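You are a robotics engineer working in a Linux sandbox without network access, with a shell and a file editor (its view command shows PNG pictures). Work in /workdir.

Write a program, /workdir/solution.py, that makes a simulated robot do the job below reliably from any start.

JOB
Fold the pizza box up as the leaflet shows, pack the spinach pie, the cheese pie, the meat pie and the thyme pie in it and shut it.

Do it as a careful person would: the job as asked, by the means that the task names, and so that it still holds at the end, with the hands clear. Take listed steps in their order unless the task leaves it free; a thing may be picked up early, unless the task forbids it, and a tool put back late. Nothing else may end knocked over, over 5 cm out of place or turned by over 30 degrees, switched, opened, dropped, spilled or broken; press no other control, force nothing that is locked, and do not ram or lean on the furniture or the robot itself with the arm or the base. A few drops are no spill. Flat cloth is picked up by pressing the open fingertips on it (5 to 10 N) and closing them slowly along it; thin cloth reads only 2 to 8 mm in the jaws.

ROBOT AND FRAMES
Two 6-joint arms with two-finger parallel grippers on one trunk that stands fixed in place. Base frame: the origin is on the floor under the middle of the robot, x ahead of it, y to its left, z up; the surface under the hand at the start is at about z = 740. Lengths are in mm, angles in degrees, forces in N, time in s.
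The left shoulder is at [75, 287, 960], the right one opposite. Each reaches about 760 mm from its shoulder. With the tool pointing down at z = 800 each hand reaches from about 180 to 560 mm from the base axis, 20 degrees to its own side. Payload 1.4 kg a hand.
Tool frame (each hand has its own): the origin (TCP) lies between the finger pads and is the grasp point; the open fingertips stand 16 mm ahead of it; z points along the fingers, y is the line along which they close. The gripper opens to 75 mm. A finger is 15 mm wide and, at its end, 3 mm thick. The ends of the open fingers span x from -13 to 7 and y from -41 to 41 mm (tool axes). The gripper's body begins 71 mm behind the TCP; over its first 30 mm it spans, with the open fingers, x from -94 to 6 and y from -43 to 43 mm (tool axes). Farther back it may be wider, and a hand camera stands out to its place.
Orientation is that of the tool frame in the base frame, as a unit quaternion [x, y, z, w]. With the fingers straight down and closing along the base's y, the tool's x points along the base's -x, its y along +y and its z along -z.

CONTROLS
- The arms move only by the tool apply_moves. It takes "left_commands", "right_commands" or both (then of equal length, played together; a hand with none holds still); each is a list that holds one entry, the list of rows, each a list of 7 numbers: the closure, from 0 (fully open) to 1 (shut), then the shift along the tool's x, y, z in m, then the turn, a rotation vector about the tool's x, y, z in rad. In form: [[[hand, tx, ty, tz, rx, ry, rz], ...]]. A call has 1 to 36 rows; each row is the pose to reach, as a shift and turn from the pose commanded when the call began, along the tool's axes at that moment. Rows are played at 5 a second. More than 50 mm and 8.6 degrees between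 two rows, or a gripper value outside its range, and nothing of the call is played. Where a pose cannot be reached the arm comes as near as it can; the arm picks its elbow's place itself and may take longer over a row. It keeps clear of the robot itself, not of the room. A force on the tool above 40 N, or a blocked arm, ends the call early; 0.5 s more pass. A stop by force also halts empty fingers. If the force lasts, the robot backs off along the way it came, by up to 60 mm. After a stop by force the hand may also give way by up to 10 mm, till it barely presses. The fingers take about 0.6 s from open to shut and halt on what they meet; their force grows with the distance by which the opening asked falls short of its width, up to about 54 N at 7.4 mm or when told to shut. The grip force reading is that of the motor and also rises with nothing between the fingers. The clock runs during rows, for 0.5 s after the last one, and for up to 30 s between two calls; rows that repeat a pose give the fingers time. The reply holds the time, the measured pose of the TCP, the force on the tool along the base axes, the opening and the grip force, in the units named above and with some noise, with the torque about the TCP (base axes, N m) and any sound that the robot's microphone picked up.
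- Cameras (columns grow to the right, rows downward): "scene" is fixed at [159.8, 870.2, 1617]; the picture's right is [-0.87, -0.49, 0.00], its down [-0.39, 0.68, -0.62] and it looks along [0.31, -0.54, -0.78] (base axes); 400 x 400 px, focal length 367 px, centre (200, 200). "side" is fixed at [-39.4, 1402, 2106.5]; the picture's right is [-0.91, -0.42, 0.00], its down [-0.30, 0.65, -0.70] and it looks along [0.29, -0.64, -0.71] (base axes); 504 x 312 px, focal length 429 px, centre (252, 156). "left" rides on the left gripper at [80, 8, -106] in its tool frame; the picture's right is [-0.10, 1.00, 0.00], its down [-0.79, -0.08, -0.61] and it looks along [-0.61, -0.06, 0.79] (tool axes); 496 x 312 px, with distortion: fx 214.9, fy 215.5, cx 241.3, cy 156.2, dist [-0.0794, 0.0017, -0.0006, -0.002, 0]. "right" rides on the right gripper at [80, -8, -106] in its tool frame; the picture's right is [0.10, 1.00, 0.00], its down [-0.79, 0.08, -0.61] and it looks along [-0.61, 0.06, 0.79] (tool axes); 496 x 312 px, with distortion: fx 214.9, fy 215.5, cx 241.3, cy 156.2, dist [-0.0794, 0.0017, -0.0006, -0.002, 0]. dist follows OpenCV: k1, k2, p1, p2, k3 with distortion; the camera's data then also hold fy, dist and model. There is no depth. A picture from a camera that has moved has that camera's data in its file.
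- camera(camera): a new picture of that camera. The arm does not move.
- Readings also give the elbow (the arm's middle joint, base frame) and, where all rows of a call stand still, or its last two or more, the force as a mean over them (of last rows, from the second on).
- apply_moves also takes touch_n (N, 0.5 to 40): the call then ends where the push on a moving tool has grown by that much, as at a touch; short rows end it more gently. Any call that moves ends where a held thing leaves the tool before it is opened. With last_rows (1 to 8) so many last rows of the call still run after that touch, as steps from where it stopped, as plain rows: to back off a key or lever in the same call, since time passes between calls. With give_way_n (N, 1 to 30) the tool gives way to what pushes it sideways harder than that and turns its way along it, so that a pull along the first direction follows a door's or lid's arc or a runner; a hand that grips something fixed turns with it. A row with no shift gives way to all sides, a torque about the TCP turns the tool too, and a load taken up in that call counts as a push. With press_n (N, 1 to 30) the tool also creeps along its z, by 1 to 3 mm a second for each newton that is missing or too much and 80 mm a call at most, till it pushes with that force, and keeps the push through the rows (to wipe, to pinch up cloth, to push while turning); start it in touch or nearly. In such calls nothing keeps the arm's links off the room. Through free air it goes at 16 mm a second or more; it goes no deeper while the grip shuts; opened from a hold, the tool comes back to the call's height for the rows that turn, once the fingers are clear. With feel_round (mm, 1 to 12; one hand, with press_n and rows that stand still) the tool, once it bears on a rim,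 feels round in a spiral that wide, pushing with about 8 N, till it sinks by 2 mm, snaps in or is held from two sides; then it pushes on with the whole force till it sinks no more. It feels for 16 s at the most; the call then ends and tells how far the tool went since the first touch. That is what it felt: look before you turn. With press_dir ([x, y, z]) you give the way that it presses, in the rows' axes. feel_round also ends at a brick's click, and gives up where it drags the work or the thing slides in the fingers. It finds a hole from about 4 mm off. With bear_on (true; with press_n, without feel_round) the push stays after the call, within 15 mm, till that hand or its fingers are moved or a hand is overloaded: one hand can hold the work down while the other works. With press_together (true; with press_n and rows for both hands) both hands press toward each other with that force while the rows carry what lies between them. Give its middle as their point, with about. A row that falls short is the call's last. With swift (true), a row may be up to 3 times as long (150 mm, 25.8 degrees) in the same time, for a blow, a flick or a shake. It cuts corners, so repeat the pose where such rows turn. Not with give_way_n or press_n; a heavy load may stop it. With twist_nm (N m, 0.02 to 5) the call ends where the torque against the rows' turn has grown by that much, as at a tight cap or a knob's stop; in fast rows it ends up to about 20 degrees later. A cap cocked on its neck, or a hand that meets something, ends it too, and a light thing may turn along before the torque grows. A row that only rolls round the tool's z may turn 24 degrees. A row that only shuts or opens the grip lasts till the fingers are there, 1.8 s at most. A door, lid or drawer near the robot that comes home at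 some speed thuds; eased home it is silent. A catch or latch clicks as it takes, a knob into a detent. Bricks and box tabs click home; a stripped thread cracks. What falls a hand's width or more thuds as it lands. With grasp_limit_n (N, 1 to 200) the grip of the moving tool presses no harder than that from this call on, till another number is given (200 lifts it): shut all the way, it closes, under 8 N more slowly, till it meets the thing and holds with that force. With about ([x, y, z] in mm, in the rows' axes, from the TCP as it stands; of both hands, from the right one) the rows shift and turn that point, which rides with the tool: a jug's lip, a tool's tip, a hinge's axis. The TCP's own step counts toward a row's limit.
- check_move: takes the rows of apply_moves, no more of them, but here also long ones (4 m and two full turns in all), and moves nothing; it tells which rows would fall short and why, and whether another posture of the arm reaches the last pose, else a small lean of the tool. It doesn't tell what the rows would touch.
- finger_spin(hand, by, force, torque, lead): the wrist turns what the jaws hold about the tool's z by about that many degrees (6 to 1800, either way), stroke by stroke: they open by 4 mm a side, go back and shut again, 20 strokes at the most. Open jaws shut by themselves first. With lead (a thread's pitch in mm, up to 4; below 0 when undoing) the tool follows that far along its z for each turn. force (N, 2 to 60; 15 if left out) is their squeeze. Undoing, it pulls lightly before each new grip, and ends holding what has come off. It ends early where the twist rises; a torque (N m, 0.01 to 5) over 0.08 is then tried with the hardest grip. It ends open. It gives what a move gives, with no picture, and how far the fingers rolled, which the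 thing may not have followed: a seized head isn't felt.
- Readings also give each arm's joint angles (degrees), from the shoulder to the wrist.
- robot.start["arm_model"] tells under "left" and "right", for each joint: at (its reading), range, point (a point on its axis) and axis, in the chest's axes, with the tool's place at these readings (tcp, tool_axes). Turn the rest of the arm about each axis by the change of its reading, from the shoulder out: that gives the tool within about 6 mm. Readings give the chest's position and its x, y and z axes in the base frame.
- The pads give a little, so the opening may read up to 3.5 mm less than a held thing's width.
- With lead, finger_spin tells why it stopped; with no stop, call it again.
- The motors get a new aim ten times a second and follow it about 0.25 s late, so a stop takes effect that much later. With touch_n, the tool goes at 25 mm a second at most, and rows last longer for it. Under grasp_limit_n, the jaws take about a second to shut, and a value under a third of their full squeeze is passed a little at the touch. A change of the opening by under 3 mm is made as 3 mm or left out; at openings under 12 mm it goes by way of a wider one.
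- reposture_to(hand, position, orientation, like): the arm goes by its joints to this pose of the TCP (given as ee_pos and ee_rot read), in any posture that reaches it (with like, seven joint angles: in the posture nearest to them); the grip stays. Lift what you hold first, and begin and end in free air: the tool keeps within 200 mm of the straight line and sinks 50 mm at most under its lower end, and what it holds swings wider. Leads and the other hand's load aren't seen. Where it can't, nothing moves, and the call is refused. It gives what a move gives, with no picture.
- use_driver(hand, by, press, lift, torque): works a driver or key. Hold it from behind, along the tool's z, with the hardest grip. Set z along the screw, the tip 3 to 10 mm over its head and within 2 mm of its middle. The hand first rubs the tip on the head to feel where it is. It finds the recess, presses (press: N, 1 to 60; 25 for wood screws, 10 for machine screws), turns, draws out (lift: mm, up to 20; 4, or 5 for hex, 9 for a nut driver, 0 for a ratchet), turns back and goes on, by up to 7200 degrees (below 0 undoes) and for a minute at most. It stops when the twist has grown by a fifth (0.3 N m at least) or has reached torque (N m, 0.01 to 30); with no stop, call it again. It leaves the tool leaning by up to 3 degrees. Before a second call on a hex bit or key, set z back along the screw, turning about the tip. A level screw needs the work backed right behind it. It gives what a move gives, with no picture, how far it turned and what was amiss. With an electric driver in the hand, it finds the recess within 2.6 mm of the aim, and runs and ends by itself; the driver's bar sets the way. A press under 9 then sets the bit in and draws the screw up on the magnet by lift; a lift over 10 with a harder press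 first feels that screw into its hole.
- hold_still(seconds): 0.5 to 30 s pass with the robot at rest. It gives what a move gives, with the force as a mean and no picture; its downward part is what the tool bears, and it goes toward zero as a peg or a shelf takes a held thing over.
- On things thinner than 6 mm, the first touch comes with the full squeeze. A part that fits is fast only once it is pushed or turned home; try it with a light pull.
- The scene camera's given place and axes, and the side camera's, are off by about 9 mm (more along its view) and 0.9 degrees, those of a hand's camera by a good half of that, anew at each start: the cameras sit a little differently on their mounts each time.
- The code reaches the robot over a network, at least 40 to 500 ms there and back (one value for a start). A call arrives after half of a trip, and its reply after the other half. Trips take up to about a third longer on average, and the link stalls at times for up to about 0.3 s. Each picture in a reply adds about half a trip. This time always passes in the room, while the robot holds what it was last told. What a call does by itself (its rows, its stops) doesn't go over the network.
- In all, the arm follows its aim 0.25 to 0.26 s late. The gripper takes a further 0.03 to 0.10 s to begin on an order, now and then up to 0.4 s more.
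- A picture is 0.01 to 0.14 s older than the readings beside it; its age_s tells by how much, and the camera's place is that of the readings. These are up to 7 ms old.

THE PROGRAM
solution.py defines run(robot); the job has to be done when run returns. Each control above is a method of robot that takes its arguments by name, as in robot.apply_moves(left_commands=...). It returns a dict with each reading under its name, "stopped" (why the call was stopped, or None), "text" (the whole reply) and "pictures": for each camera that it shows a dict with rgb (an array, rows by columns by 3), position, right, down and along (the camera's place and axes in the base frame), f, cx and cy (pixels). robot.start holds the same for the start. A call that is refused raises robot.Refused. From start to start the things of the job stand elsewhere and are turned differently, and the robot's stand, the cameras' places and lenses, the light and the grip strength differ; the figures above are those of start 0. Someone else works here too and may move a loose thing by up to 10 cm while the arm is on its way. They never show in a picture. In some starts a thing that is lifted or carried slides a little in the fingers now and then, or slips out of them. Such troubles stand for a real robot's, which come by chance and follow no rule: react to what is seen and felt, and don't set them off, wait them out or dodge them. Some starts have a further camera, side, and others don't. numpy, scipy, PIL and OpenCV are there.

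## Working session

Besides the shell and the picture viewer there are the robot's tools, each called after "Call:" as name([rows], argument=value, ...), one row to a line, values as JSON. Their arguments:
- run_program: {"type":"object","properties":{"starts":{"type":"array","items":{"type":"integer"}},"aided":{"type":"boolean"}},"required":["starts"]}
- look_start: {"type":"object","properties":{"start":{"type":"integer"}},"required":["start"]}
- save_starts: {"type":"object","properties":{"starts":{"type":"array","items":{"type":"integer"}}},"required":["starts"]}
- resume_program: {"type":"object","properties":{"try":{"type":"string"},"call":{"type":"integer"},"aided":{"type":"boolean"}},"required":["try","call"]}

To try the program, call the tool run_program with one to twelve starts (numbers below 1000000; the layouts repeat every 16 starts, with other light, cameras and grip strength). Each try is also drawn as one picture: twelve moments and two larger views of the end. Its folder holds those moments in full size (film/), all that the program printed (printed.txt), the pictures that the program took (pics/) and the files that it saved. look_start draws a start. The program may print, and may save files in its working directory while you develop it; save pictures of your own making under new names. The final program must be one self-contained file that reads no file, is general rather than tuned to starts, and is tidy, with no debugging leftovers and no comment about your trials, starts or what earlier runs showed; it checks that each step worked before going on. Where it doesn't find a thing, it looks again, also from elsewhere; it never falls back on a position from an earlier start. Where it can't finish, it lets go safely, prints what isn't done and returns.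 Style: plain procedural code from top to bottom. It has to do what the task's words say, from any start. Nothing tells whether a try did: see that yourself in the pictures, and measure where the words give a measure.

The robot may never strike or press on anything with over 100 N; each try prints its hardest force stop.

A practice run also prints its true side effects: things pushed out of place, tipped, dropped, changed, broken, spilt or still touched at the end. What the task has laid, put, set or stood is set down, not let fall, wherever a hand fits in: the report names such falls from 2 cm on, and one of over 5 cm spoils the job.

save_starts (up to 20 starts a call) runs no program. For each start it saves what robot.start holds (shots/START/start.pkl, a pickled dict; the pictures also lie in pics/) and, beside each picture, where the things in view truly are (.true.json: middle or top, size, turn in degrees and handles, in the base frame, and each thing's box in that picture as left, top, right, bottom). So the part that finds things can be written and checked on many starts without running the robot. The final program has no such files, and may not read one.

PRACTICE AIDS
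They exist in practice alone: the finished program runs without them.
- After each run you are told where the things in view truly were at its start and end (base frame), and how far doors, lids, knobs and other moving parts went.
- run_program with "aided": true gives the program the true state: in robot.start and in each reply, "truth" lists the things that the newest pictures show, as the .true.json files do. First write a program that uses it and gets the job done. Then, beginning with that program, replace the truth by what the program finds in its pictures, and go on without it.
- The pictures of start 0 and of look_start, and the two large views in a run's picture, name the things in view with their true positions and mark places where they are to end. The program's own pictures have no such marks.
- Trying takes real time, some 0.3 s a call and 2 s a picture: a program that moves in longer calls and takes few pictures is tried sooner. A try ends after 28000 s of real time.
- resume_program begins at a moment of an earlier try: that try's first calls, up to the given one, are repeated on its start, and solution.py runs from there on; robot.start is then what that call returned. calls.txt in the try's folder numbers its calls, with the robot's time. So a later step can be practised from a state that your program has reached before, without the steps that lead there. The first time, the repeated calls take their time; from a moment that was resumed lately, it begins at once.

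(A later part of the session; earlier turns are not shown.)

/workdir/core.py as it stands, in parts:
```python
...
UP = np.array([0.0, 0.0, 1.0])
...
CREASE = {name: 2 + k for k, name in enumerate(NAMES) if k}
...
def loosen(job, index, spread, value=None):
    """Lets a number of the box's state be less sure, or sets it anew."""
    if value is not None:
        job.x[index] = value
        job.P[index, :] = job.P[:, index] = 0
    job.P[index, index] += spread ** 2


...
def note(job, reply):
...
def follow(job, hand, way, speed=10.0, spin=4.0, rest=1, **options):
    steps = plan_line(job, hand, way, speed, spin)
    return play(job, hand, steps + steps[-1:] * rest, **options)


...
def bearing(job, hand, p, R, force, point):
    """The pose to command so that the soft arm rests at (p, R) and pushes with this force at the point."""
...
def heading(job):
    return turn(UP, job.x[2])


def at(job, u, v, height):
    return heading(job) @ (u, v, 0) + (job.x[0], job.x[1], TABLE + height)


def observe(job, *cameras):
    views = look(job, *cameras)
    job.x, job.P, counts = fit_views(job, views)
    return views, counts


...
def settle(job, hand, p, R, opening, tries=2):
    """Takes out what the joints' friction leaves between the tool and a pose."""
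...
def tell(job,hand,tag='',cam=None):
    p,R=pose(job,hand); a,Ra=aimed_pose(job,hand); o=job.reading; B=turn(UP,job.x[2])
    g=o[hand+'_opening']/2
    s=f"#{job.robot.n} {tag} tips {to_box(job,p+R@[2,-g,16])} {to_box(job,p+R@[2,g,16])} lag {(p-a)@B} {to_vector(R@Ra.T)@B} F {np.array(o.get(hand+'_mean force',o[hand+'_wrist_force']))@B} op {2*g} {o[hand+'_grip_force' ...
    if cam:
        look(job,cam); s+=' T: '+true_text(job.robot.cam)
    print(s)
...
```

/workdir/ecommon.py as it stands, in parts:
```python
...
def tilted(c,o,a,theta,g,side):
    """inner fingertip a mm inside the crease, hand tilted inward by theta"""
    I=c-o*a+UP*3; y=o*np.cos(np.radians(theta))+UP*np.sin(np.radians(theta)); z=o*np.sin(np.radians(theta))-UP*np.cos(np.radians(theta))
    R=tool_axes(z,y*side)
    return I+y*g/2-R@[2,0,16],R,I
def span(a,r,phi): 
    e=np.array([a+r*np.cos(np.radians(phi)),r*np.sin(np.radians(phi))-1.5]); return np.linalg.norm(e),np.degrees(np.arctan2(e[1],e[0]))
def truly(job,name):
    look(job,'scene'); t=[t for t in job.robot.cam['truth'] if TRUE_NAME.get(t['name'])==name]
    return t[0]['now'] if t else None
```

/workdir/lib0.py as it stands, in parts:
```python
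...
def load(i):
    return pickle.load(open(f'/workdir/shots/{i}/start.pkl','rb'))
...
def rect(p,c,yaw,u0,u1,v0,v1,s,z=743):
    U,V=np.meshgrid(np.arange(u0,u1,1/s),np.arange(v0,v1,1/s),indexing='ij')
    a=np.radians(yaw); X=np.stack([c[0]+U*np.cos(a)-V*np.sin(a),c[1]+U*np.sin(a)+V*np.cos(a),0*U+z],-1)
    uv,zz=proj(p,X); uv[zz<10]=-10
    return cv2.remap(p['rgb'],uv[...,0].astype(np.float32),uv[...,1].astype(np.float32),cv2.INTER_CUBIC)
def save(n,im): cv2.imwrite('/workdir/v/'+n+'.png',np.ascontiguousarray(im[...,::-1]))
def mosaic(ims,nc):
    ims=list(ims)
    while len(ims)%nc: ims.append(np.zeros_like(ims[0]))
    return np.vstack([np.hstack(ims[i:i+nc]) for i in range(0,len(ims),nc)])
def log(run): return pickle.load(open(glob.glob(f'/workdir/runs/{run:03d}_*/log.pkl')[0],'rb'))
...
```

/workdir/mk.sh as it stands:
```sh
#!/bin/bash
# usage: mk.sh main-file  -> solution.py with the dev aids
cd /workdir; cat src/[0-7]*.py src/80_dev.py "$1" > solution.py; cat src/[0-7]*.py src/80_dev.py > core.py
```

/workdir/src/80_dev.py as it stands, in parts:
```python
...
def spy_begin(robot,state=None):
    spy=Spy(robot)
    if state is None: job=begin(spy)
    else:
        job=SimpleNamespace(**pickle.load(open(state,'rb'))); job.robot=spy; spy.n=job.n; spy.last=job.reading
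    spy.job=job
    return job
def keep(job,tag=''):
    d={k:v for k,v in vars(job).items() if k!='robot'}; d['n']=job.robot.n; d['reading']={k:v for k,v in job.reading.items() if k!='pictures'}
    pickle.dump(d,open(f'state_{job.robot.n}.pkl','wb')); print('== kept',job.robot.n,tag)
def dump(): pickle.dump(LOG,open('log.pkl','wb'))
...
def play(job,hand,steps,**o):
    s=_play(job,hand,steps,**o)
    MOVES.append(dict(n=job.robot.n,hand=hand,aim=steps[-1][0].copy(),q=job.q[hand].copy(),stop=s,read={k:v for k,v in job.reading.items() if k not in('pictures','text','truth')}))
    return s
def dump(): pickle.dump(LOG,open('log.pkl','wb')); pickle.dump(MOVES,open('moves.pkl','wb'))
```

Call:
run_program(starts=[11], aided=true)

```text
start 11: the program crashed; ended at 135 s after 67 calls; force stops 0; side effects: none; picture: runs/015_start11/film.png
truly, at the start (base frame, mm): pizza box middle [491.0, 208.0, 741.0], turned 3.0 degrees; spinach pie middle [532.0, -212.0, 754.0], turned 84.0 degrees; pizza box inside top [491.0, 210.0, 743.0], turned 3.0 degrees; cheese pie middle [462.0, -120.0, 753.0], turned -104.0 degrees; meat pie middle [551.0, -135.0, 753.0], turned 75.0 degrees; thyme pie middle [449.0, -197.0, 753.0], turned 88.0 degrees; pizza box left side middle [368.0, 201.0, 741.0], turned to 0.0 degrees (shut 90.0, open 0.0); pizza box left front ear middle [376.0, 73.0, 741.0], turned to -0.0 degrees (shut 90.0, open 0.0); pizza box left back ear middle [361.0, 328.0, 741.0], turned to 0.0 degrees (shut 90.0, open 0.0); pizza box front wall middle [499.0, 80.0, 741.0], turned to -0.0 degrees (shut 90.0, open 0.0); pizza box wall top middle [501.0, 50.0, 741.0], turned to -0.0 degrees (shut 90.0, open 0.0); pizza box back wall middle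 [484.0, 336.0, 741.0], turned to -0.0 degrees (shut 90.0, open 0.0); pizza box inner wall middle [502.0, 21.0, 741.0], turned to 0.0 degrees (shut 90.0, open 0.0); red tin middle [460.0, -730.0, 760.0], turned -96.0 degrees; pizza box right side middle [614.0, 215.0, 741.0], turned to 0.0 degrees (shut 90.0, open 0.0); pizza box right front ear middle [622.0, 88.0, 741.0], turned to -0.0 degrees (shut 90.0, open 0.0)
truly, at the end (base frame, mm): pizza box middle [463.0, 207.0, 742.0], turned 4.0 degrees; spinach pie middle [532.0, -212.0, 754.0], turned 84.0 degrees; pizza box inside top [463.0, 209.0, 743.0], turned 4.0 degrees; cheese pie middle [462.0, -120.0, 753.0], turned -104.0 degrees; meat pie middle [551.0, -135.0, 753.0], turned 75.0 degrees; thyme pie middle [449.0, -197.0, 753.0], turned 88.0 degrees; pizza box left side middle [340.0, 200.0, 742.0], turned to 0.1 degrees (shut 90.0, open 0.0); pizza box left front ear middle [348.0, 73.0, 742.0], turned to 0.0 degrees (shut 90.0, open 0.0); pizza box front wall middle [471.0, 79.0, 742.0], turned to 0.0 degrees (shut 90.0, open 0.0); pizza box left back ear middle [333.0, 327.0, 742.0], turned to 0.0 degrees (shut 90.0, open 0.0); pizza box wall top middle [473.0, 49.0, 742.0], turned to -0.0 degrees (shut 90.0, open 0.0); pizza box inner wall middle [475.0, 20.0, 742.0], turned to -0.0 degrees (shut 90.0, open 0.0); pizza box back wall middle [456.0, 335.0, 742.0], turned to -0.0 degrees (shut 90.0, open 0.0); pizza box right side middle [586.0, 215.0, 741.0], turned to -0.0 degrees (shut 90.0, open 0.0); pizza box right front ear middle [594.0, 88.0, 742.0], turned to 0.0 degrees (shut 90.0, open 0.0); pizza box left lid wing middle [335.0, 455.0, 742.0], turned to 0.0 degrees (shut 90.0, open 0.0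)
truly, parts that move: pizza box left side turns from 90 (shut) to 0 (open) degrees: 0 at the start, 0 to 0.1 on the way, 0.1 at the end; pizza box left front ear turns from 90 (shut) to 0 (open) degrees: -0 at the start, -0 to -0 on the way, 0 at the end; pizza box left back ear turns from 90 (shut) to 0 (open) degrees: 0 at the start, 0 to 0 on the way, 0 at the end; pizza box front wall turns from 90 (shut) to 0 (open) degrees: -0 at the start, -0 to -0 on the way, 0 at the end; pizza box wall top turns from 90 (shut) to 0 (open) degrees: -0 at the start, -0 to -0 on the way, -0 at the end; pizza box back wall turns from 90 (shut) to 0 (open) degrees: -0 at the start, -0 to -0 on the way, -0 at the end; pizza box inner wall turns from 90 (shut) to 0 (open) degrees: 0 at the start, 0 to 0 on the way, -0 at the end; pizza box right side turns from 90 (shut) to 0 (open) degrees: 0 at the start, 0 to 0 on the way, -0 at the end
True [212. 212.] [479.8 223.9   3.6]  [-1.6 -1.9  2.3  0.1  0.   0.1]
True [163. 165.] [482.4 218.    3.6]  [-2.2 -1.5  1.9  0.3  0.2  0.2]
True [134. 134.] [483.8 216.8   3.6]  [-2.4 -1.5  2.   0.3  0.2  0.1]
True [136. 138.] [483.2 216.9   3.6]  [-1.8 -1.9  2.5  0.1 -0.1  0.1]
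True [176. 186.] [483.  216.5   3.6]  [-1.7 -2.2  2.6 -0.  -0.2 -0. ]
== kept 10 
#13 drag tips [120.7   1.4  -0.8] [120.8  76.4  -1.1] lag [10.6 -1.1  7.6] [-0.2 -2.2 -0.1] F [ 2.8 -0.1 -0.1] op 75.0 0.1 T:  | [463.0, 207.0, 742.0] 3.0 tilt 0
[455.5 216.2   3.7] 
== kept 17 
#26 arc 30 th 15 tips [-149.5  -30.8   17.4] [-97.4 -31.    0.7] lag [-5.7 -0.4 21.6] [1.1 0.9 0.6] F [-2.1  0.4 10.1] op 54.7 0.0 T:  | [463.0, 207.0, 742.0] 3.0 tilt 0
   set 0.0
#39 arc 30 th 15 tips [-149.8  -30.9   17.5] [-97.8 -31.4   0.5] lag [-5.9 -0.5 21.6] [0.8 1.2 0.5] F [-1.7 -0.9 11.7] op 54.7 0.0 T:  | [463.0, 207.0, 741.0] 3.0 tilt 0
held 0.1
   set 0.1
later 0.1
#56 arc 50 th 31 tips [-140.9  -30.5   29.3] [-98.4 -31.    0.2] lag [-20.1   0.8  28.8] [2.  4.9 1.5] F [-3.3 -1.7  8.7] op 51.5 0.2 T:  | [463.0, 207.0, 741.0] 3.0 tilt 0
   set 0.1
== kept 60 
Traceback (most recent call last):
  File "solution.py", line 760, in run
    s=stage(job,h,s,72)
  File "solution.py", line 729, in stage
    p,R,I=tilted(c,o,a,th,g,side); way.append((*bearing(job,h,p,R,-N*UP-2*o,I),g-10))
                                                ~~~~~~~^^^^^^^^^^^^^^^^^^^^^^^
  File "solution.py", line 592, in bearing
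    raise Failed("a pose is out of the %s arm's reach" % hand)
<run_path>.Failed: a pose is out of the left arm's reach
```

```bash
cd /workdir; cat > mv.py <<'EOF'
"""mv.py run first last state: prints moves"""
import sys,glob
from core import *
d=glob.glob('runs/%03d_*'%int(sys.argv[1]))[0]; a,b=int(sys.argv[2]),int(sys.argv[3])
L=pickle.load(open(d+'/log.pkl','rb')); job=SimpleNamespace(**pickle.load(open(glob.glob('runs/*/state_*.pkl')[0] if not glob.glob(d+'/state*') else glob.glob(d+'/state*')[0],'rb')))
job.robot=SimpleNamespace(n=0)
for m in pickle.load(open(d+'/moves.pkl','rb')):
    if a<=m['n']<=b:
        later=[l for l in L if l['n']>m['n']]
        if 'x' in m: job.x=m['x']
        elif later: job.x=later[0]['x']
        h=m['hand']; job.q[h]=m['q']; job.aim[h]=m['aim']; job.reading=m['read']; job.robot.n=m['n']; tell(job,h,h[0]+' '+str(m['stop'] or ''))
EOF
python3 mv.py 15 17 29; python3 - <<'EOF'
from lib0 import *
L=log(15); ims=[l['pic']['rgb'] for l in L if l['n'] in(19,20,27)]
save('a',np.hstack([cv2.resize(i,None,fx=500/i.shape[0],fy=500/i.shape[0]) for i in ims]))
EOF
```

```text
#18 l  tips [-155.5  -30.9   64. ] [-81.3 -30.7  74.8] lag [ 1.1 -0.6  1.6] [-0.6 -0.3  0.1] F [-0.3  0.   0.6] op 75.0 0.1
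#21 l  tips [-156.   -31.4    1.2] [-81.7 -31.1  11.6] lag [ 0.8 -1.1  3.6] [-0.3  0.  -0. ] F [-0.7 -0.9 -0.1] op 75.0 0.0
#22 l  tips [-155.8  -31.2    0.6] [-81.5 -31.   11.2] lag [ 1.8 -2.2  6.8] [-0.5 -0.1  0. ] F [-0.9 -0.5  4.7] op 75.0 0.0
#23 l  tips [-155.8  -31.2    0.4] [-81.6 -31.   11.1] lag [ 2.7 -3.2  9.8] [-0.6 -0.4  0. ] F [-1.2  0.3  7.1] op 75.0 0.0
#24 l  tips [-158.3  -32.8   -1.2] [-84.4 -32.8   8.3] lag [36.9 -8.9 30.3] [ 0.5 -8.5 -0.4] F [ 2.1 -0.1 20.8] op 74.5 0.1
#25 l  tips [-156.7  -31.2   -1.2] [-98.7 -31.1   3.4] lag [15.6 -4.8 25.3] [ 0.5 -3.3 -0. ] F [-1.4 -0.9 20.1] op 58.1 0.0
#26 l  tips [-149.5  -30.8   17.4] [-97.4 -31.    0.7] lag [-5.7 -0.4 21.6] [1.1 0.9 0.6] F [-2.1  0.4 10.1] op 54.7 0.0
#28 l  tips [-167.9  -31.2   25.9] [-97.3 -31.    1.6] lag [-4.9 -1.1 13.5] [0.2 1.3 0.3] F [-0.6 -1.1  7.2] op 74.7 0.1
#29 l  tips [-159.1  -30.6   70.5] [-84.1 -30.5  69.8] lag [-1.4 -0.4 -2.8] [-0.2  0.5  0. ] F [-0.  -0.2 -0.7] op 75.0 0.0
```

View /workdir/v/a.png

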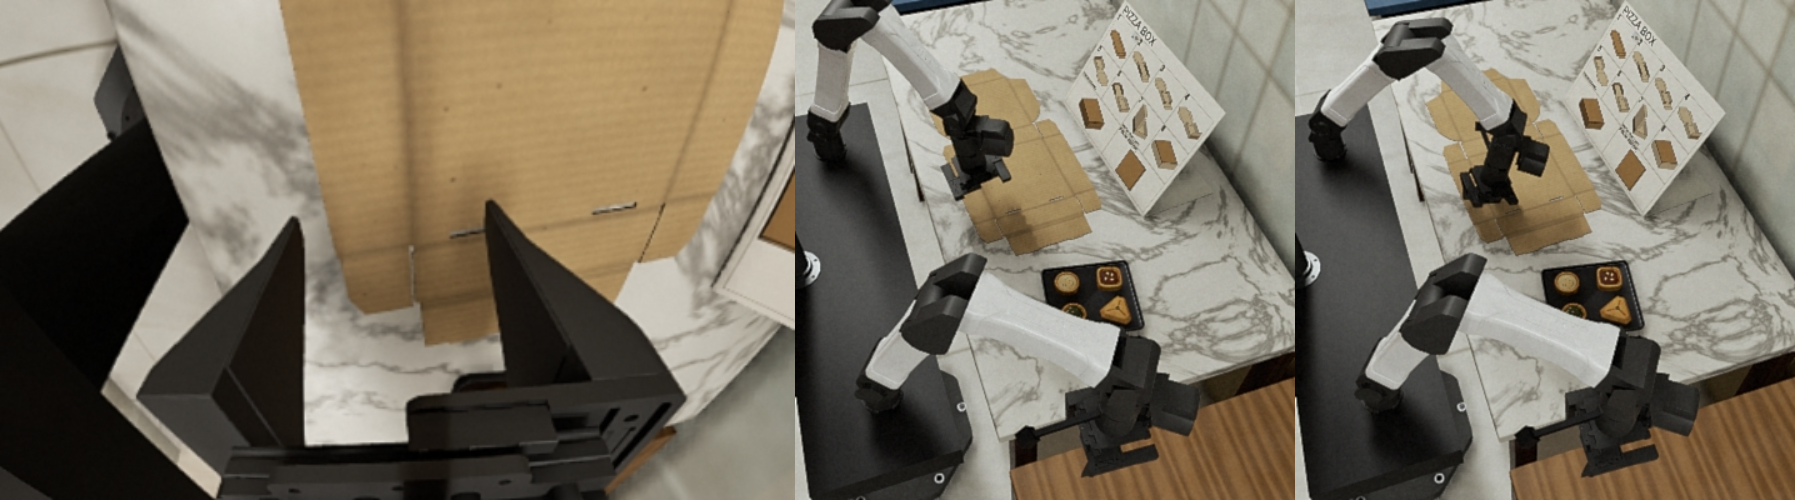

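```bash
cd /workdir; sed -i "s/MOVES.append(dict(n=/MOVES.append(dict(x=job.x.copy(),n=/" src/80_dev.py; cat > e9.py <<'EOF'
def stage(job,h,phi0,top,N=15,S=10,a=16,hold=0,side=-1,close=None,marks=()):
    B=heading(job); r=53.2; o=-B[:,0]; c=at(job,-96.5,-30,0); th0=-2.3
    p,R,I=tilted(c,o,a,th0,75,side)
    follow(job,h,[(p+UP*70,R,75)],rest=2,spin=7,speed=20); loosen(job,0,4);loosen(job,1,2); loosen(job,CREASE['near side'],3,phi0); observe(job,'left','scene'); 
    c=at(job,-96.5,-30,0); p,R,I=tilted(c,o,a,th0,75,side)
    follow(job,h,[(p+UP*7,R,75)],speed=12); settle(job,h,p+UP*7,R,75)
    follow(job,h,[(p-UP*4,R,75)],speed=8,rest=1)
    d,al=span(a,r,phi0); hh=d*np.sin(np.radians(al-th0));g=np.sqrt(d*d-hh*hh)
    p,R,I=tilted(c,o,a,th0,g,side)
    follow(job,h,[(p-UP*4-o*4,R,g-14)],speed=8,rest=3,grasp_limit_n=5); tell(job,h,'touch')
    a=a-(g-job.reading[h+'_opening']-0.7); print('   a',a)
    d,al=span(a,r,phi0); hh=d*np.sin(np.radians(al-th0)); way=[]
    phis=np.linspace(phi0,top,int((top-phi0)/3)+2)
    for phi in phis:
        d,al=span(a,r,phi); th=al-np.degrees(np.arcsin(hh/d)); g=np.sqrt(d*d-hh*hh)
        p,R,I=tilted(c,o,a,th,g,side); way.append((*bearing(job,h,p,R,-N*UP-2*o,I),g-8))
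    follow(job,h,way[:1],speed=10,rest=1)
    follow(job,h,way[:1],speed=6,rest=3,grasp_limit_n=S); tell(job,h,'squeeze')
    k=1
    for m in list(marks)+[top]:
        kk=np.argmin(abs(phis-m))+1
        follow(job,h,way[k:kk],speed=10,spin=4,rest=1); tell(job,h,'arc %d'%(phis[kk-1]),'scene'); k=kk
    if hold: note(job,job.robot.hold_still(seconds=hold)); print('held',truly(job,'near side'))
    p,R,I=tilted(c,o,a,th,75,side)
    follow(job,h,[(*bearing(job,h,p,R,-8*UP,I),75)],speed=8)
    p,R,I=tilted(c,o,a,0,75,side)
    follow(job,h,[(*bearing(job,h,p,R,-8*UP,I),75),(p+UP*10,R,75),(p+UP*70,R,75)],speed=12,spin=5,rest=2)
    s=truly(job,'near side'); print('   set',s); return s
def run(robot):
    job=spy_begin(robot,'/workdir/runs/015_start11/state_17.pkl'); h='left'
    try:
        s=stage(job,h,0,30,N=26,S=18,marks=(8,14,20))
        s=stage(job,h,s,30,N=26,S=18,hold=20)
        job.robot.hold_still(seconds=20); print('later',truly(job,'near side'))
        s=stage(job,h,s,50,N=24,S=14)
        keep(job)
    finally: dump()
EOF
cat ecommon.py e9.py > m.py; ./mk.sh m.py; python3 dry.py 11
```

```text
dry ok, seconds 59.8
```

Call:
resume_program(try="runs/015_start11", call=17, aided=true)

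```text
start 11: the program ran to its end; ended at 141 s after 55 calls; force stops 0; side effects: none; picture: runs/016_start11/film.png
truly, at the start (base frame, mm): pizza box middle [491.0, 208.0, 741.0], turned 3.0 degrees; spinach pie middle [532.0, -212.0, 754.0], turned 84.0 degrees; pizza box inside top [491.0, 210.0, 743.0], turned 3.0 degrees; cheese pie middle [462.0, -120.0, 753.0], turned -104.0 degrees; meat pie middle [551.0, -135.0, 753.0], turned 75.0 degrees; thyme pie middle [449.0, -197.0, 753.0], turned 88.0 degrees; pizza box left side middle [368.0, 201.0, 741.0], turned to 0.0 degrees (shut 90.0, open 0.0); pizza box left front ear middle [376.0, 73.0, 741.0], turned to -0.0 degrees (shut 90.0, open 0.0); pizza box left back ear middle [361.0, 328.0, 741.0], turned to 0.0 degrees (shut 90.0, open 0.0); pizza box front wall middle [499.0, 80.0, 741.0], turned to -0.0 degrees (shut 90.0, open 0.0); pizza box wall top middle [501.0, 50.0, 741.0], turned to -0.0 degrees (shut 90.0, open 0.0); pizza box back wall middle [484.0, 336.0, 741.0], turned to -0.0 degrees (shut 90.0, open 0.0); pizza box inner wall middle [502.0, 21.0, 741.0], turned to 0.0 degrees (shut 90.0, open 0.0); red tin middle [460.0, -730.0, 760.0], turned -96.0 degrees; pizza box right side middle [614.0, 215.0, 741.0], turned to 0.0 degrees (shut 90.0, open 0.0); pizza box right front ear middle [622.0, 88.0, 741.0], turned to -0.0 degrees (shut 90.0, open 0.0)
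truly, at the end (base frame, mm): pizza box middle [486.0, 212.0, 741.0], turned 6.0 degrees; spinach pie middle [532.0, -212.0, 754.0], turned 84.0 degrees; pizza box inside top [486.0, 214.0, 743.0], turned 6.0 degrees; cheese pie middle [462.0, -120.0, 753.0], turned -104.0 degrees; meat pie middle [551.0, -135.0, 753.0], turned 75.0 degrees; thyme pie middle [449.0, -197.0, 753.0], turned 88.0 degrees; pizza box left side middle [365.0, 199.0, 750.0], turned to 19.0 degrees (shut 90.0, open 0.0); pizza box left front ear middle [379.0, 72.0, 750.0], turned to 0.0 degrees (shut 90.0, open 0.0); pizza box left back ear middle [352.0, 326.0, 750.0], turned to 0.0 degrees (shut 90.0, open 0.0); pizza box front wall middle [500.0, 84.0, 742.0], turned to 0.1 degrees (shut 90.0, open 0.0); pizza box wall top middle [503.0, 55.0, 742.0], turned to -0.0 degrees (shut 90.0, open 0.0); pizza box back wall middle [472.0, 340.0, 741.0], turned to -0.0 degrees (shut 90.0, open 0.0); pizza box inner wall middle [506.0, 26.0, 742.0], turned to -0.0 degrees (shut 90.0, open 0.0); pizza box right side middle [609.0, 225.0, 742.0], turned to 0.0 degrees (shut 90.0, open 0.0); pizza box left lid wing middle [346.0, 453.0, 742.0], turned to 0.0 degrees (shut 90.0, open 0.0); pizza box right front ear middle [622.0, 98.0, 742.0], turned to 0.0 degrees (shut 90.0, open 0.0)
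truly, parts that move: pizza box left side turns from 90 (shut) to 0 (open) degrees: 0 at the start, 0 to 47.6 on the way, 19 at the end; pizza box left front ear turns from 90 (shut) to 0 (open) degrees: -0 at the start, -0 to -0 on the way, 0 at the end; pizza box left back ear turns from 90 (shut) to 0 (open) degrees: 0 at the start, 0 to 0 on the way, 0 at the end; pizza box front wall turns from 90 (shut) to 0 (open) degrees: -0 at the start, -0 to 0.2 on the way, 0.1 at the end; pizza box wall top turns from 90 (shut) to 0 (open) degrees: -0 at the start, -0 to -0 on the way, -0 at the end; pizza box back wall turns from 90 (shut) to 0 (open) degrees: -0 at the start, -0 to 0.1 on the way, -0 at the end; pizza box inner wall turns from 90 (shut) to 0 (open) degrees: 0 at the start, 0 to 0 on the way, -0 at the end; pizza box right side turns from 90 (shut) to 0 (open) degrees: 0 at the start, 0 to 0 on the way, 0 at the end
#25 touch tips [-144.7  -29.4    1. ] [-90.  -29.    2.4] lag [-6.   0.8  4.1] [0.3 0.9 0.3] F [-2.1  0.2  3.5] op 54.7 3.6
   a 2.1955501692815
#27 squeeze tips [-147.2  -31.7   -2. ] [-95.3 -31.6  -0.4] lag [43.9 -7.6 32.3] [ 1.  -9.7 -0.1] F [ 0.4  0.1 21.8] op 51.9 14.4
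#28 arc 8 tips [-145.2  -30.6    4.5] [-95.7 -30.3  -0.3] lag [31.1 -3.7 32.7] [ 1.7 -7.2  0.5] F [ 0.2 -0.2 19.6] op 49.8 13.6 T: ns=7.1 | [468.0, 208.0, 741.0] 4.0 tilt 0
#30 arc 13 tips [-144.2  -30.6    8.6] [-95.3 -30.3  -0.6] lag [22.2 -1.9 34. ] [ 2.1 -5.   0.9] F [ 0.  -1.4 19.6] op 49.8 13.4 T: ns=12.2 | [468.0, 208.0, 741.0] 4.0 tilt 0
#32 arc 19 tips [-142.6  -30.3   13. ] [-94.7 -30.1  -0.6] lag [13.6 -0.3 36.7] [ 2.5 -3.   1.3] F [-1.8 -1.3 20.4] op 49.8 12.9 T: ns=17.4 | [468.0, 208.0, 741.0] 4.0 tilt 0
#34 arc 30 tips [-138.4  -30.    21. ] [-94.5 -30.   -0.3] lag [-2.6  1.8 45.3] [3.3 0.6 2.4] F [-0.7 -0.6 18.7] op 48.8 11.7 T: ns=27.5 | [468.0, 208.0, 741.0] 4.0 tilt 0
   set 6.5
#46 touch tips [-142.1  -29.3    0.3] [-88.  -29.2   1.7] lag [-4.1  0.7  3.4] [0.2 0.8 0.2] F [-2.9  0.3  3.8] op 54.1 0.4
   a 2.1789420964134116
#48 squeeze tips [-146.   -31.4   -3.3] [-96.8 -31.6  -1.5] lag [44.2 -7.5 32.3] [  0.8 -10.1  -0.3] F [ 1.9 -0.  22.2] op 49.2 5.7
#49 arc 30 tips [-138.4  -30.6   15.2] [-91.9 -31.   -1. ] lag [ 9.6  0.1 40.3] [ 2.2 -2.3  1.6] F [-0.8 -0.3 19.4] op 49.2 15.5 T: ns=28.7 | [476.0, 210.0, 741.0] 5.0 tilt 0
held 28.8
   set 11.9
later 11.9
#65 touch tips [-139.8  -30.6    0.5] [-85.8 -30.8   2.4] lag [-2.5 -0.8  3.8] [ 0.1  0.4 -0. ] F [-2.8  1.   2.2] op 54.0 0.3
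   a 3.0781993749486354
#67 squeeze tips [-140.5  -33.1   -2.6] [-92.2 -33.3  -0.4] lag [44.8 -8.6 32.3] [ 0.3 -9.9 -0.1] F [ 2.  -0.9 19.8] op 48.3 4.0
#68 arc 50 tips [-128.6  -31.    24.6] [-87.7 -32.1  -1.1] lag [-5.   0.7 51.2] [2.6 1.6 2.6] F [-0.7 -0.4 16.4] op 48.3 15.0 T: ns=47.6 | [487.0, 212.0, 741.0] 6.0 tilt 0
   set 19.0
== kept 72
```

```bash
cd /workdir; cat > e10.py <<'EOF'
def stage(job,h,phi0,tilt,N=20,S=12,hold=0,side=-1,close=False):
    B=heading(job); r=53.2; o=-B[:,0]; c=at(job,-96.5,-30,0); a=1
    g0=min(75,r*np.cos(np.radians(phi0))+18)
    p,R,I=tilted(c,o,8,0,g0,side)
    follow(job,h,[(p+UP*70,R,g0)],rest=2,spin=7,speed=20); loosen(job,0,6);loosen(job,1,4);loosen(job,2,2); loosen(job,CREASE['near side'],3,phi0); observe(job,'left','scene'); 
    B=heading(job); o=-B[:,0]; c=at(job,-96.5,-30,0); p,R,I=tilted(c,o,8,-2,g0,side)
    follow(job,h,[(p+UP*7,R,g0)],speed=12); settle(job,h,p+UP*7,R,g0)
    g=r*np.cos(np.radians(phi0))
    follow(job,h,[(p-UP*6,R,g0)],speed=8,rest=1)
    follow(job,h,[(p-UP*6,R,max(g-8,0))],speed=8,rest=3,grasp_limit_n=S); tell(job,h,'touch')
    way=[]
    for th in np.linspace(0,tilt,int(tilt/4)+2):
        p,R,I=tilted(c,o,a,th,g,side); way.append((*bearing(job,h,p,R,-N*UP,I),max(g-8,0)))
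    follow(job,h,way,speed=10,spin=4,rest=1); tell(job,h,'tilt %d'%tilt,'scene')
    if close:
        way=[]
        for g in np.linspace(g,3,8):
            p,R,I=tilted(c,o,a,th,g,side); way.append((*bearing(job,h,p,R,-N*UP,I),max(g-10,0)))
        follow(job,h,way,speed=6,spin=3,rest=3); tell(job,h,'closed','scene')
    for k in range(hold//30): note(job,job.robot.hold_still(seconds=30))
    if hold: print('held',hold,truly(job,'near side'))
    p,R,I=tilted(c,o,a+2,th,60,side)
    follow(job,h,[(*bearing(job,h,p,R,-8*UP,I),60)],speed=8)
    p,R,I=tilted(c,o,a+4,0,60,side)
    follow(job,h,[(*bearing(job,h,p,R,-8*UP,I),60),(p+UP*10,R,60),(p+UP*70,R,60)],speed=12,spin=5,rest=2)
    s=truly(job,'near side'); print('   set',s); return s
def run(robot):
    job=spy_begin(robot,'/workdir/runs/016_start11/state_72.pkl'); h='left'
    try:
        s=stage(job,h,19,28,hold=30)
        s=stage(job,h,s,47-s,hold=90)
        s=stage(job,h,s,30,close=True)
        keep(job)
        s=stage(job,h,s,30,close=True,hold=30)
        keep(job)
    finally: dump()
EOF
cat ecommon.py e10.py > m.py; ./mk.sh m.py; python3 dry.py 11
```

```text
dry ok, seconds 67.4
```

Call:
resume_program(try="runs/016_start11", call=72, aided=true)

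```text
start 11: the program ran to its end; ended at 375 s after 63 calls; force stops 1, the hardest at 40 N; side effects: none; picture: runs/017_start11/film.png
truly, at the start (base frame, mm): pizza box middle [491.0, 208.0, 741.0], turned 3.0 degrees; spinach pie middle [532.0, -212.0, 754.0], turned 84.0 degrees; pizza box inside top [491.0, 210.0, 743.0], turned 3.0 degrees; cheese pie middle [462.0, -120.0, 753.0], turned -104.0 degrees; meat pie middle [551.0, -135.0, 753.0], turned 75.0 degrees; thyme pie middle [449.0, -197.0, 753.0], turned 88.0 degrees; pizza box left side middle [368.0, 201.0, 741.0], turned to 0.0 degrees (shut 90.0, open 0.0); pizza box left front ear middle [376.0, 73.0, 741.0], turned to -0.0 degrees (shut 90.0, open 0.0); pizza box left back ear middle [361.0, 328.0, 741.0], turned to 0.0 degrees (shut 90.0, open 0.0); pizza box front wall middle [499.0, 80.0, 741.0], turned to -0.0 degrees (shut 90.0, open 0.0); pizza box wall top middle [501.0, 50.0, 741.0], turned to -0.0 degrees (shut 90.0, open 0.0); pizza box back wall middle [484.0, 336.0, 741.0], turned to -0.0 degrees (shut 90.0, open 0.0); pizza box inner wall middle [502.0, 21.0, 741.0], turned to 0.0 degrees (shut 90.0, open 0.0); red tin middle [460.0, -730.0, 760.0], turned -96.0 degrees; pizza box right side middle [614.0, 215.0, 741.0], turned to 0.0 degrees (shut 90.0, open 0.0); pizza box right front ear middle [622.0, 88.0, 741.0], turned to -0.0 degrees (shut 90.0, open 0.0)
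truly, at the end (base frame, mm): pizza box middle [499.0, 216.0, 741.0], turned 7.0 degrees; spinach pie middle [532.0, -212.0, 754.0], turned 84.0 degrees; pizza box inside top [499.0, 217.0, 743.0], turned 7.0 degrees; cheese pie middle [462.0, -120.0, 753.0], turned -104.0 degrees; meat pie middle [551.0, -135.0, 753.0], turned 75.0 degrees; thyme pie middle [449.0, -197.0, 753.0], turned 88.0 degrees; pizza box left side middle [393.0, 202.0, 766.0], turned to 67.8 degrees (shut 90.0, open 0.0); pizza box left front ear middle [410.0, 76.0, 766.0], turned to -0.0 degrees (shut 90.0, open 0.0); pizza box left back ear middle [377.0, 328.0, 766.0], turned to 0.0 degrees (shut 90.0, open 0.0); pizza box front wall middle [515.0, 89.0, 742.0], turned to 0.2 degrees (shut 90.0, open 0.0); pizza box wall top middle [519.0, 59.0, 742.0], turned to -0.1 degrees (shut 90.0, open 0.0); pizza box back wall middle [482.0, 343.0, 742.0], turned to 0.0 degrees (shut 90.0, open 0.0); pizza box inner wall middle [523.0, 30.0, 742.0], turned to -0.0 degrees (shut 90.0, open 0.0); pizza box right side middle [621.0, 232.0, 742.0], turned to 0.1 degrees (shut 90.0, open 0.0); pizza box right front ear middle [637.0, 105.0, 742.0], turned to 0.0 degrees (shut 90.0, open 0.0); pizza box left lid wing middle [354.0, 454.0, 742.0], turned to 0.1 degrees (shut 90.0, open 0.0)
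truly, parts that move: pizza box left side turns from 90 (shut) to 0 (open) degrees: 0 at the start, 0 to 115.1 on the way, 67.8 at the end; pizza box left front ear turns from 90 (shut) to 0 (open) degrees: -0 at the start, -0 to -0 on the way, -0 at the end; pizza box left back ear turns from 90 (shut) to 0 (open) degrees: 0 at the start, 0 to 0 on the way, 0 at the end; pizza box front wall turns from 90 (shut) to 0 (open) degrees: -0 at the start, -0 to 0.2 on the way, 0.2 at the end; pizza box wall top turns from 90 (shut) to 0 (open) degrees: -0 at the start, -0.1 to -0 on the way, -0.1 at the end; pizza box back wall turns from 90 (shut) to 0 (open) degrees: -0 at the start, -0 to 0.1 on the way, 0 at the end; pizza box inner wall turns from 90 (shut) to 0 (open) degrees: 0 at the start, 0 to 0 on the way, -0 at the end; pizza box right side turns from 90 (shut) to 0 (open) degrees: 0 at the start, 0 to 0.1 on the way, 0.1 at the end
#80 touch tips [-143.3  -30.5    2.4] [-101.4  -30.5    4.1] lag [ 0.2 -0.5  7.4] [ 0.1 -0.3 -0.1] F [-0.7 -0.3  2.7] op 42.0 4.5
#81 tilt 28 tips [-136.5  -30.9   22.3] [-99.3 -31.4   2.8] lag [ 3.5 -0.7 41.4] [ 1.6 -0.9  1.1] F [ 0.1 -1.1 15.2] op 42.0 4.0 T: ns=52.0 | [488.0, 213.0, 741.0] 6.0 tilt 0
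held 30 52.0
   set 27.6
#95 touch tips [-139.3  -30.6    1.4] [-98.8 -30.7   3.3] lag [ 1.8 -0.7  6.5] [-0.1 -0.7 -0.1] F [-0.5 -0.5  3.2] op 40.5 6.0
#96 tilt 19 tips [-137.   -31.3   14.2] [-98.6 -31.6   1.2] lag [13.4 -2.5 35.5] [ 0.9 -3.7  0.6] F [-0.6  0.2 15.7] op 40.5 5.6 T: ns=51.8 | [491.0, 214.0, 741.0] 7.0 tilt 0
held 90 51.9
   #102 stopped in row 2 (left hand): the force on the tool passed its limit at 40 N (the readings are from after the stop); the commanded pose is now the measured one []
   set 27.7
#111 touch tips [-139.8  -31.2    1.7] [-99.5 -31.3   3.3] lag [ 1.3 -1.3  6.6] [ 0.1 -0.4 -0.1] F [-1.6 -0.   5.1] op 40.3 7.5
#112 tilt 30 tips [-132.6  -31.1   20.3] [-97.7 -31.8   0.5] lag [ 2.5 -1.1 42.3] [ 1.9 -0.5  0.9] F [-0.1  0.2 15.3] op 40.1 5.8 T: ns=63.6 | [493.0, 215.0, 741.0] 7.0 tilt 0
#114 closed tips [-129.1  -29.7   22.3] [-96.5 -29.9   0.3] lag [-17.8   0.2  57. ] [2.8 5.3 1.4] F [-2.3 -0.5 17.8] op 39.3 12.0 T: ns=68.8 | [493.0, 215.0, 741.0] 7.0 tilt 0
   set 35.7
== kept 118 
#126 touch tips [-131.5  -31.    -0.9] [-96. -31.   1.] lag [ 5.  -1.   4.1] [-0.2 -1.1 -0. ] F [-0.7 -0.2  3.6] op 35.5 3.5
   #127 stopped in row 10 (left hand): the held thing left the tool; the commanded pose is now the measured one []
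#127 tilt 30 tips [-130.8  -30.1   10. ] [-96.6 -30.2   1.4] lag [0. 0. 0.] [0. 0. 0.] F [ 1.  -0.3  2.6] op 35.3 1.9 T: ns=60.9 | [496.0, 216.0, 741.0] 7.0 tilt 0
#129 closed tips [-93.8 -33.2  -1.2] [-91.2 -33.2  -2.6] lag [ 1.5 -2.8 45.1] [1.5 0.3 1.8] F [ 0.8 -1.  15.6] op 2.9 34.3 T: ns=114.8 | [499.0, 216.0, 741.0] 8.0 tilt 0
held 30 115.1
   set 67.8
== kept 135
```

```bash
cd /workdir
cat > t.py <<'EOF'
from lib0 import *
ims=[]
for i in range(16):
    s=load(i); P=s['pictures']; p=P['scene']
    im=rect(p,(0,0),0,100,1000,-450,750,0.33,z=740)[::-1,::-1].copy()
    for x in (200,300,400,500,600,700,800): cv2.line(im,(0,int((1000-x)*.33)),(12 if x!=400 else 30,int((1000-x)*.33)),(255,0,0),1)
    for x in (250,650): im[int((1000-x)*.33),::4]=(255,0,0)
    im[::4,int(750*.33)]=(0,0,255)
    cv2.putText(im,str(i),(30,20),0,.6,(255,0,0),2); ims.append(im)
save('a',mosaic(ims,4))
EOF
python3 t.py
```

```text
(no output)
```

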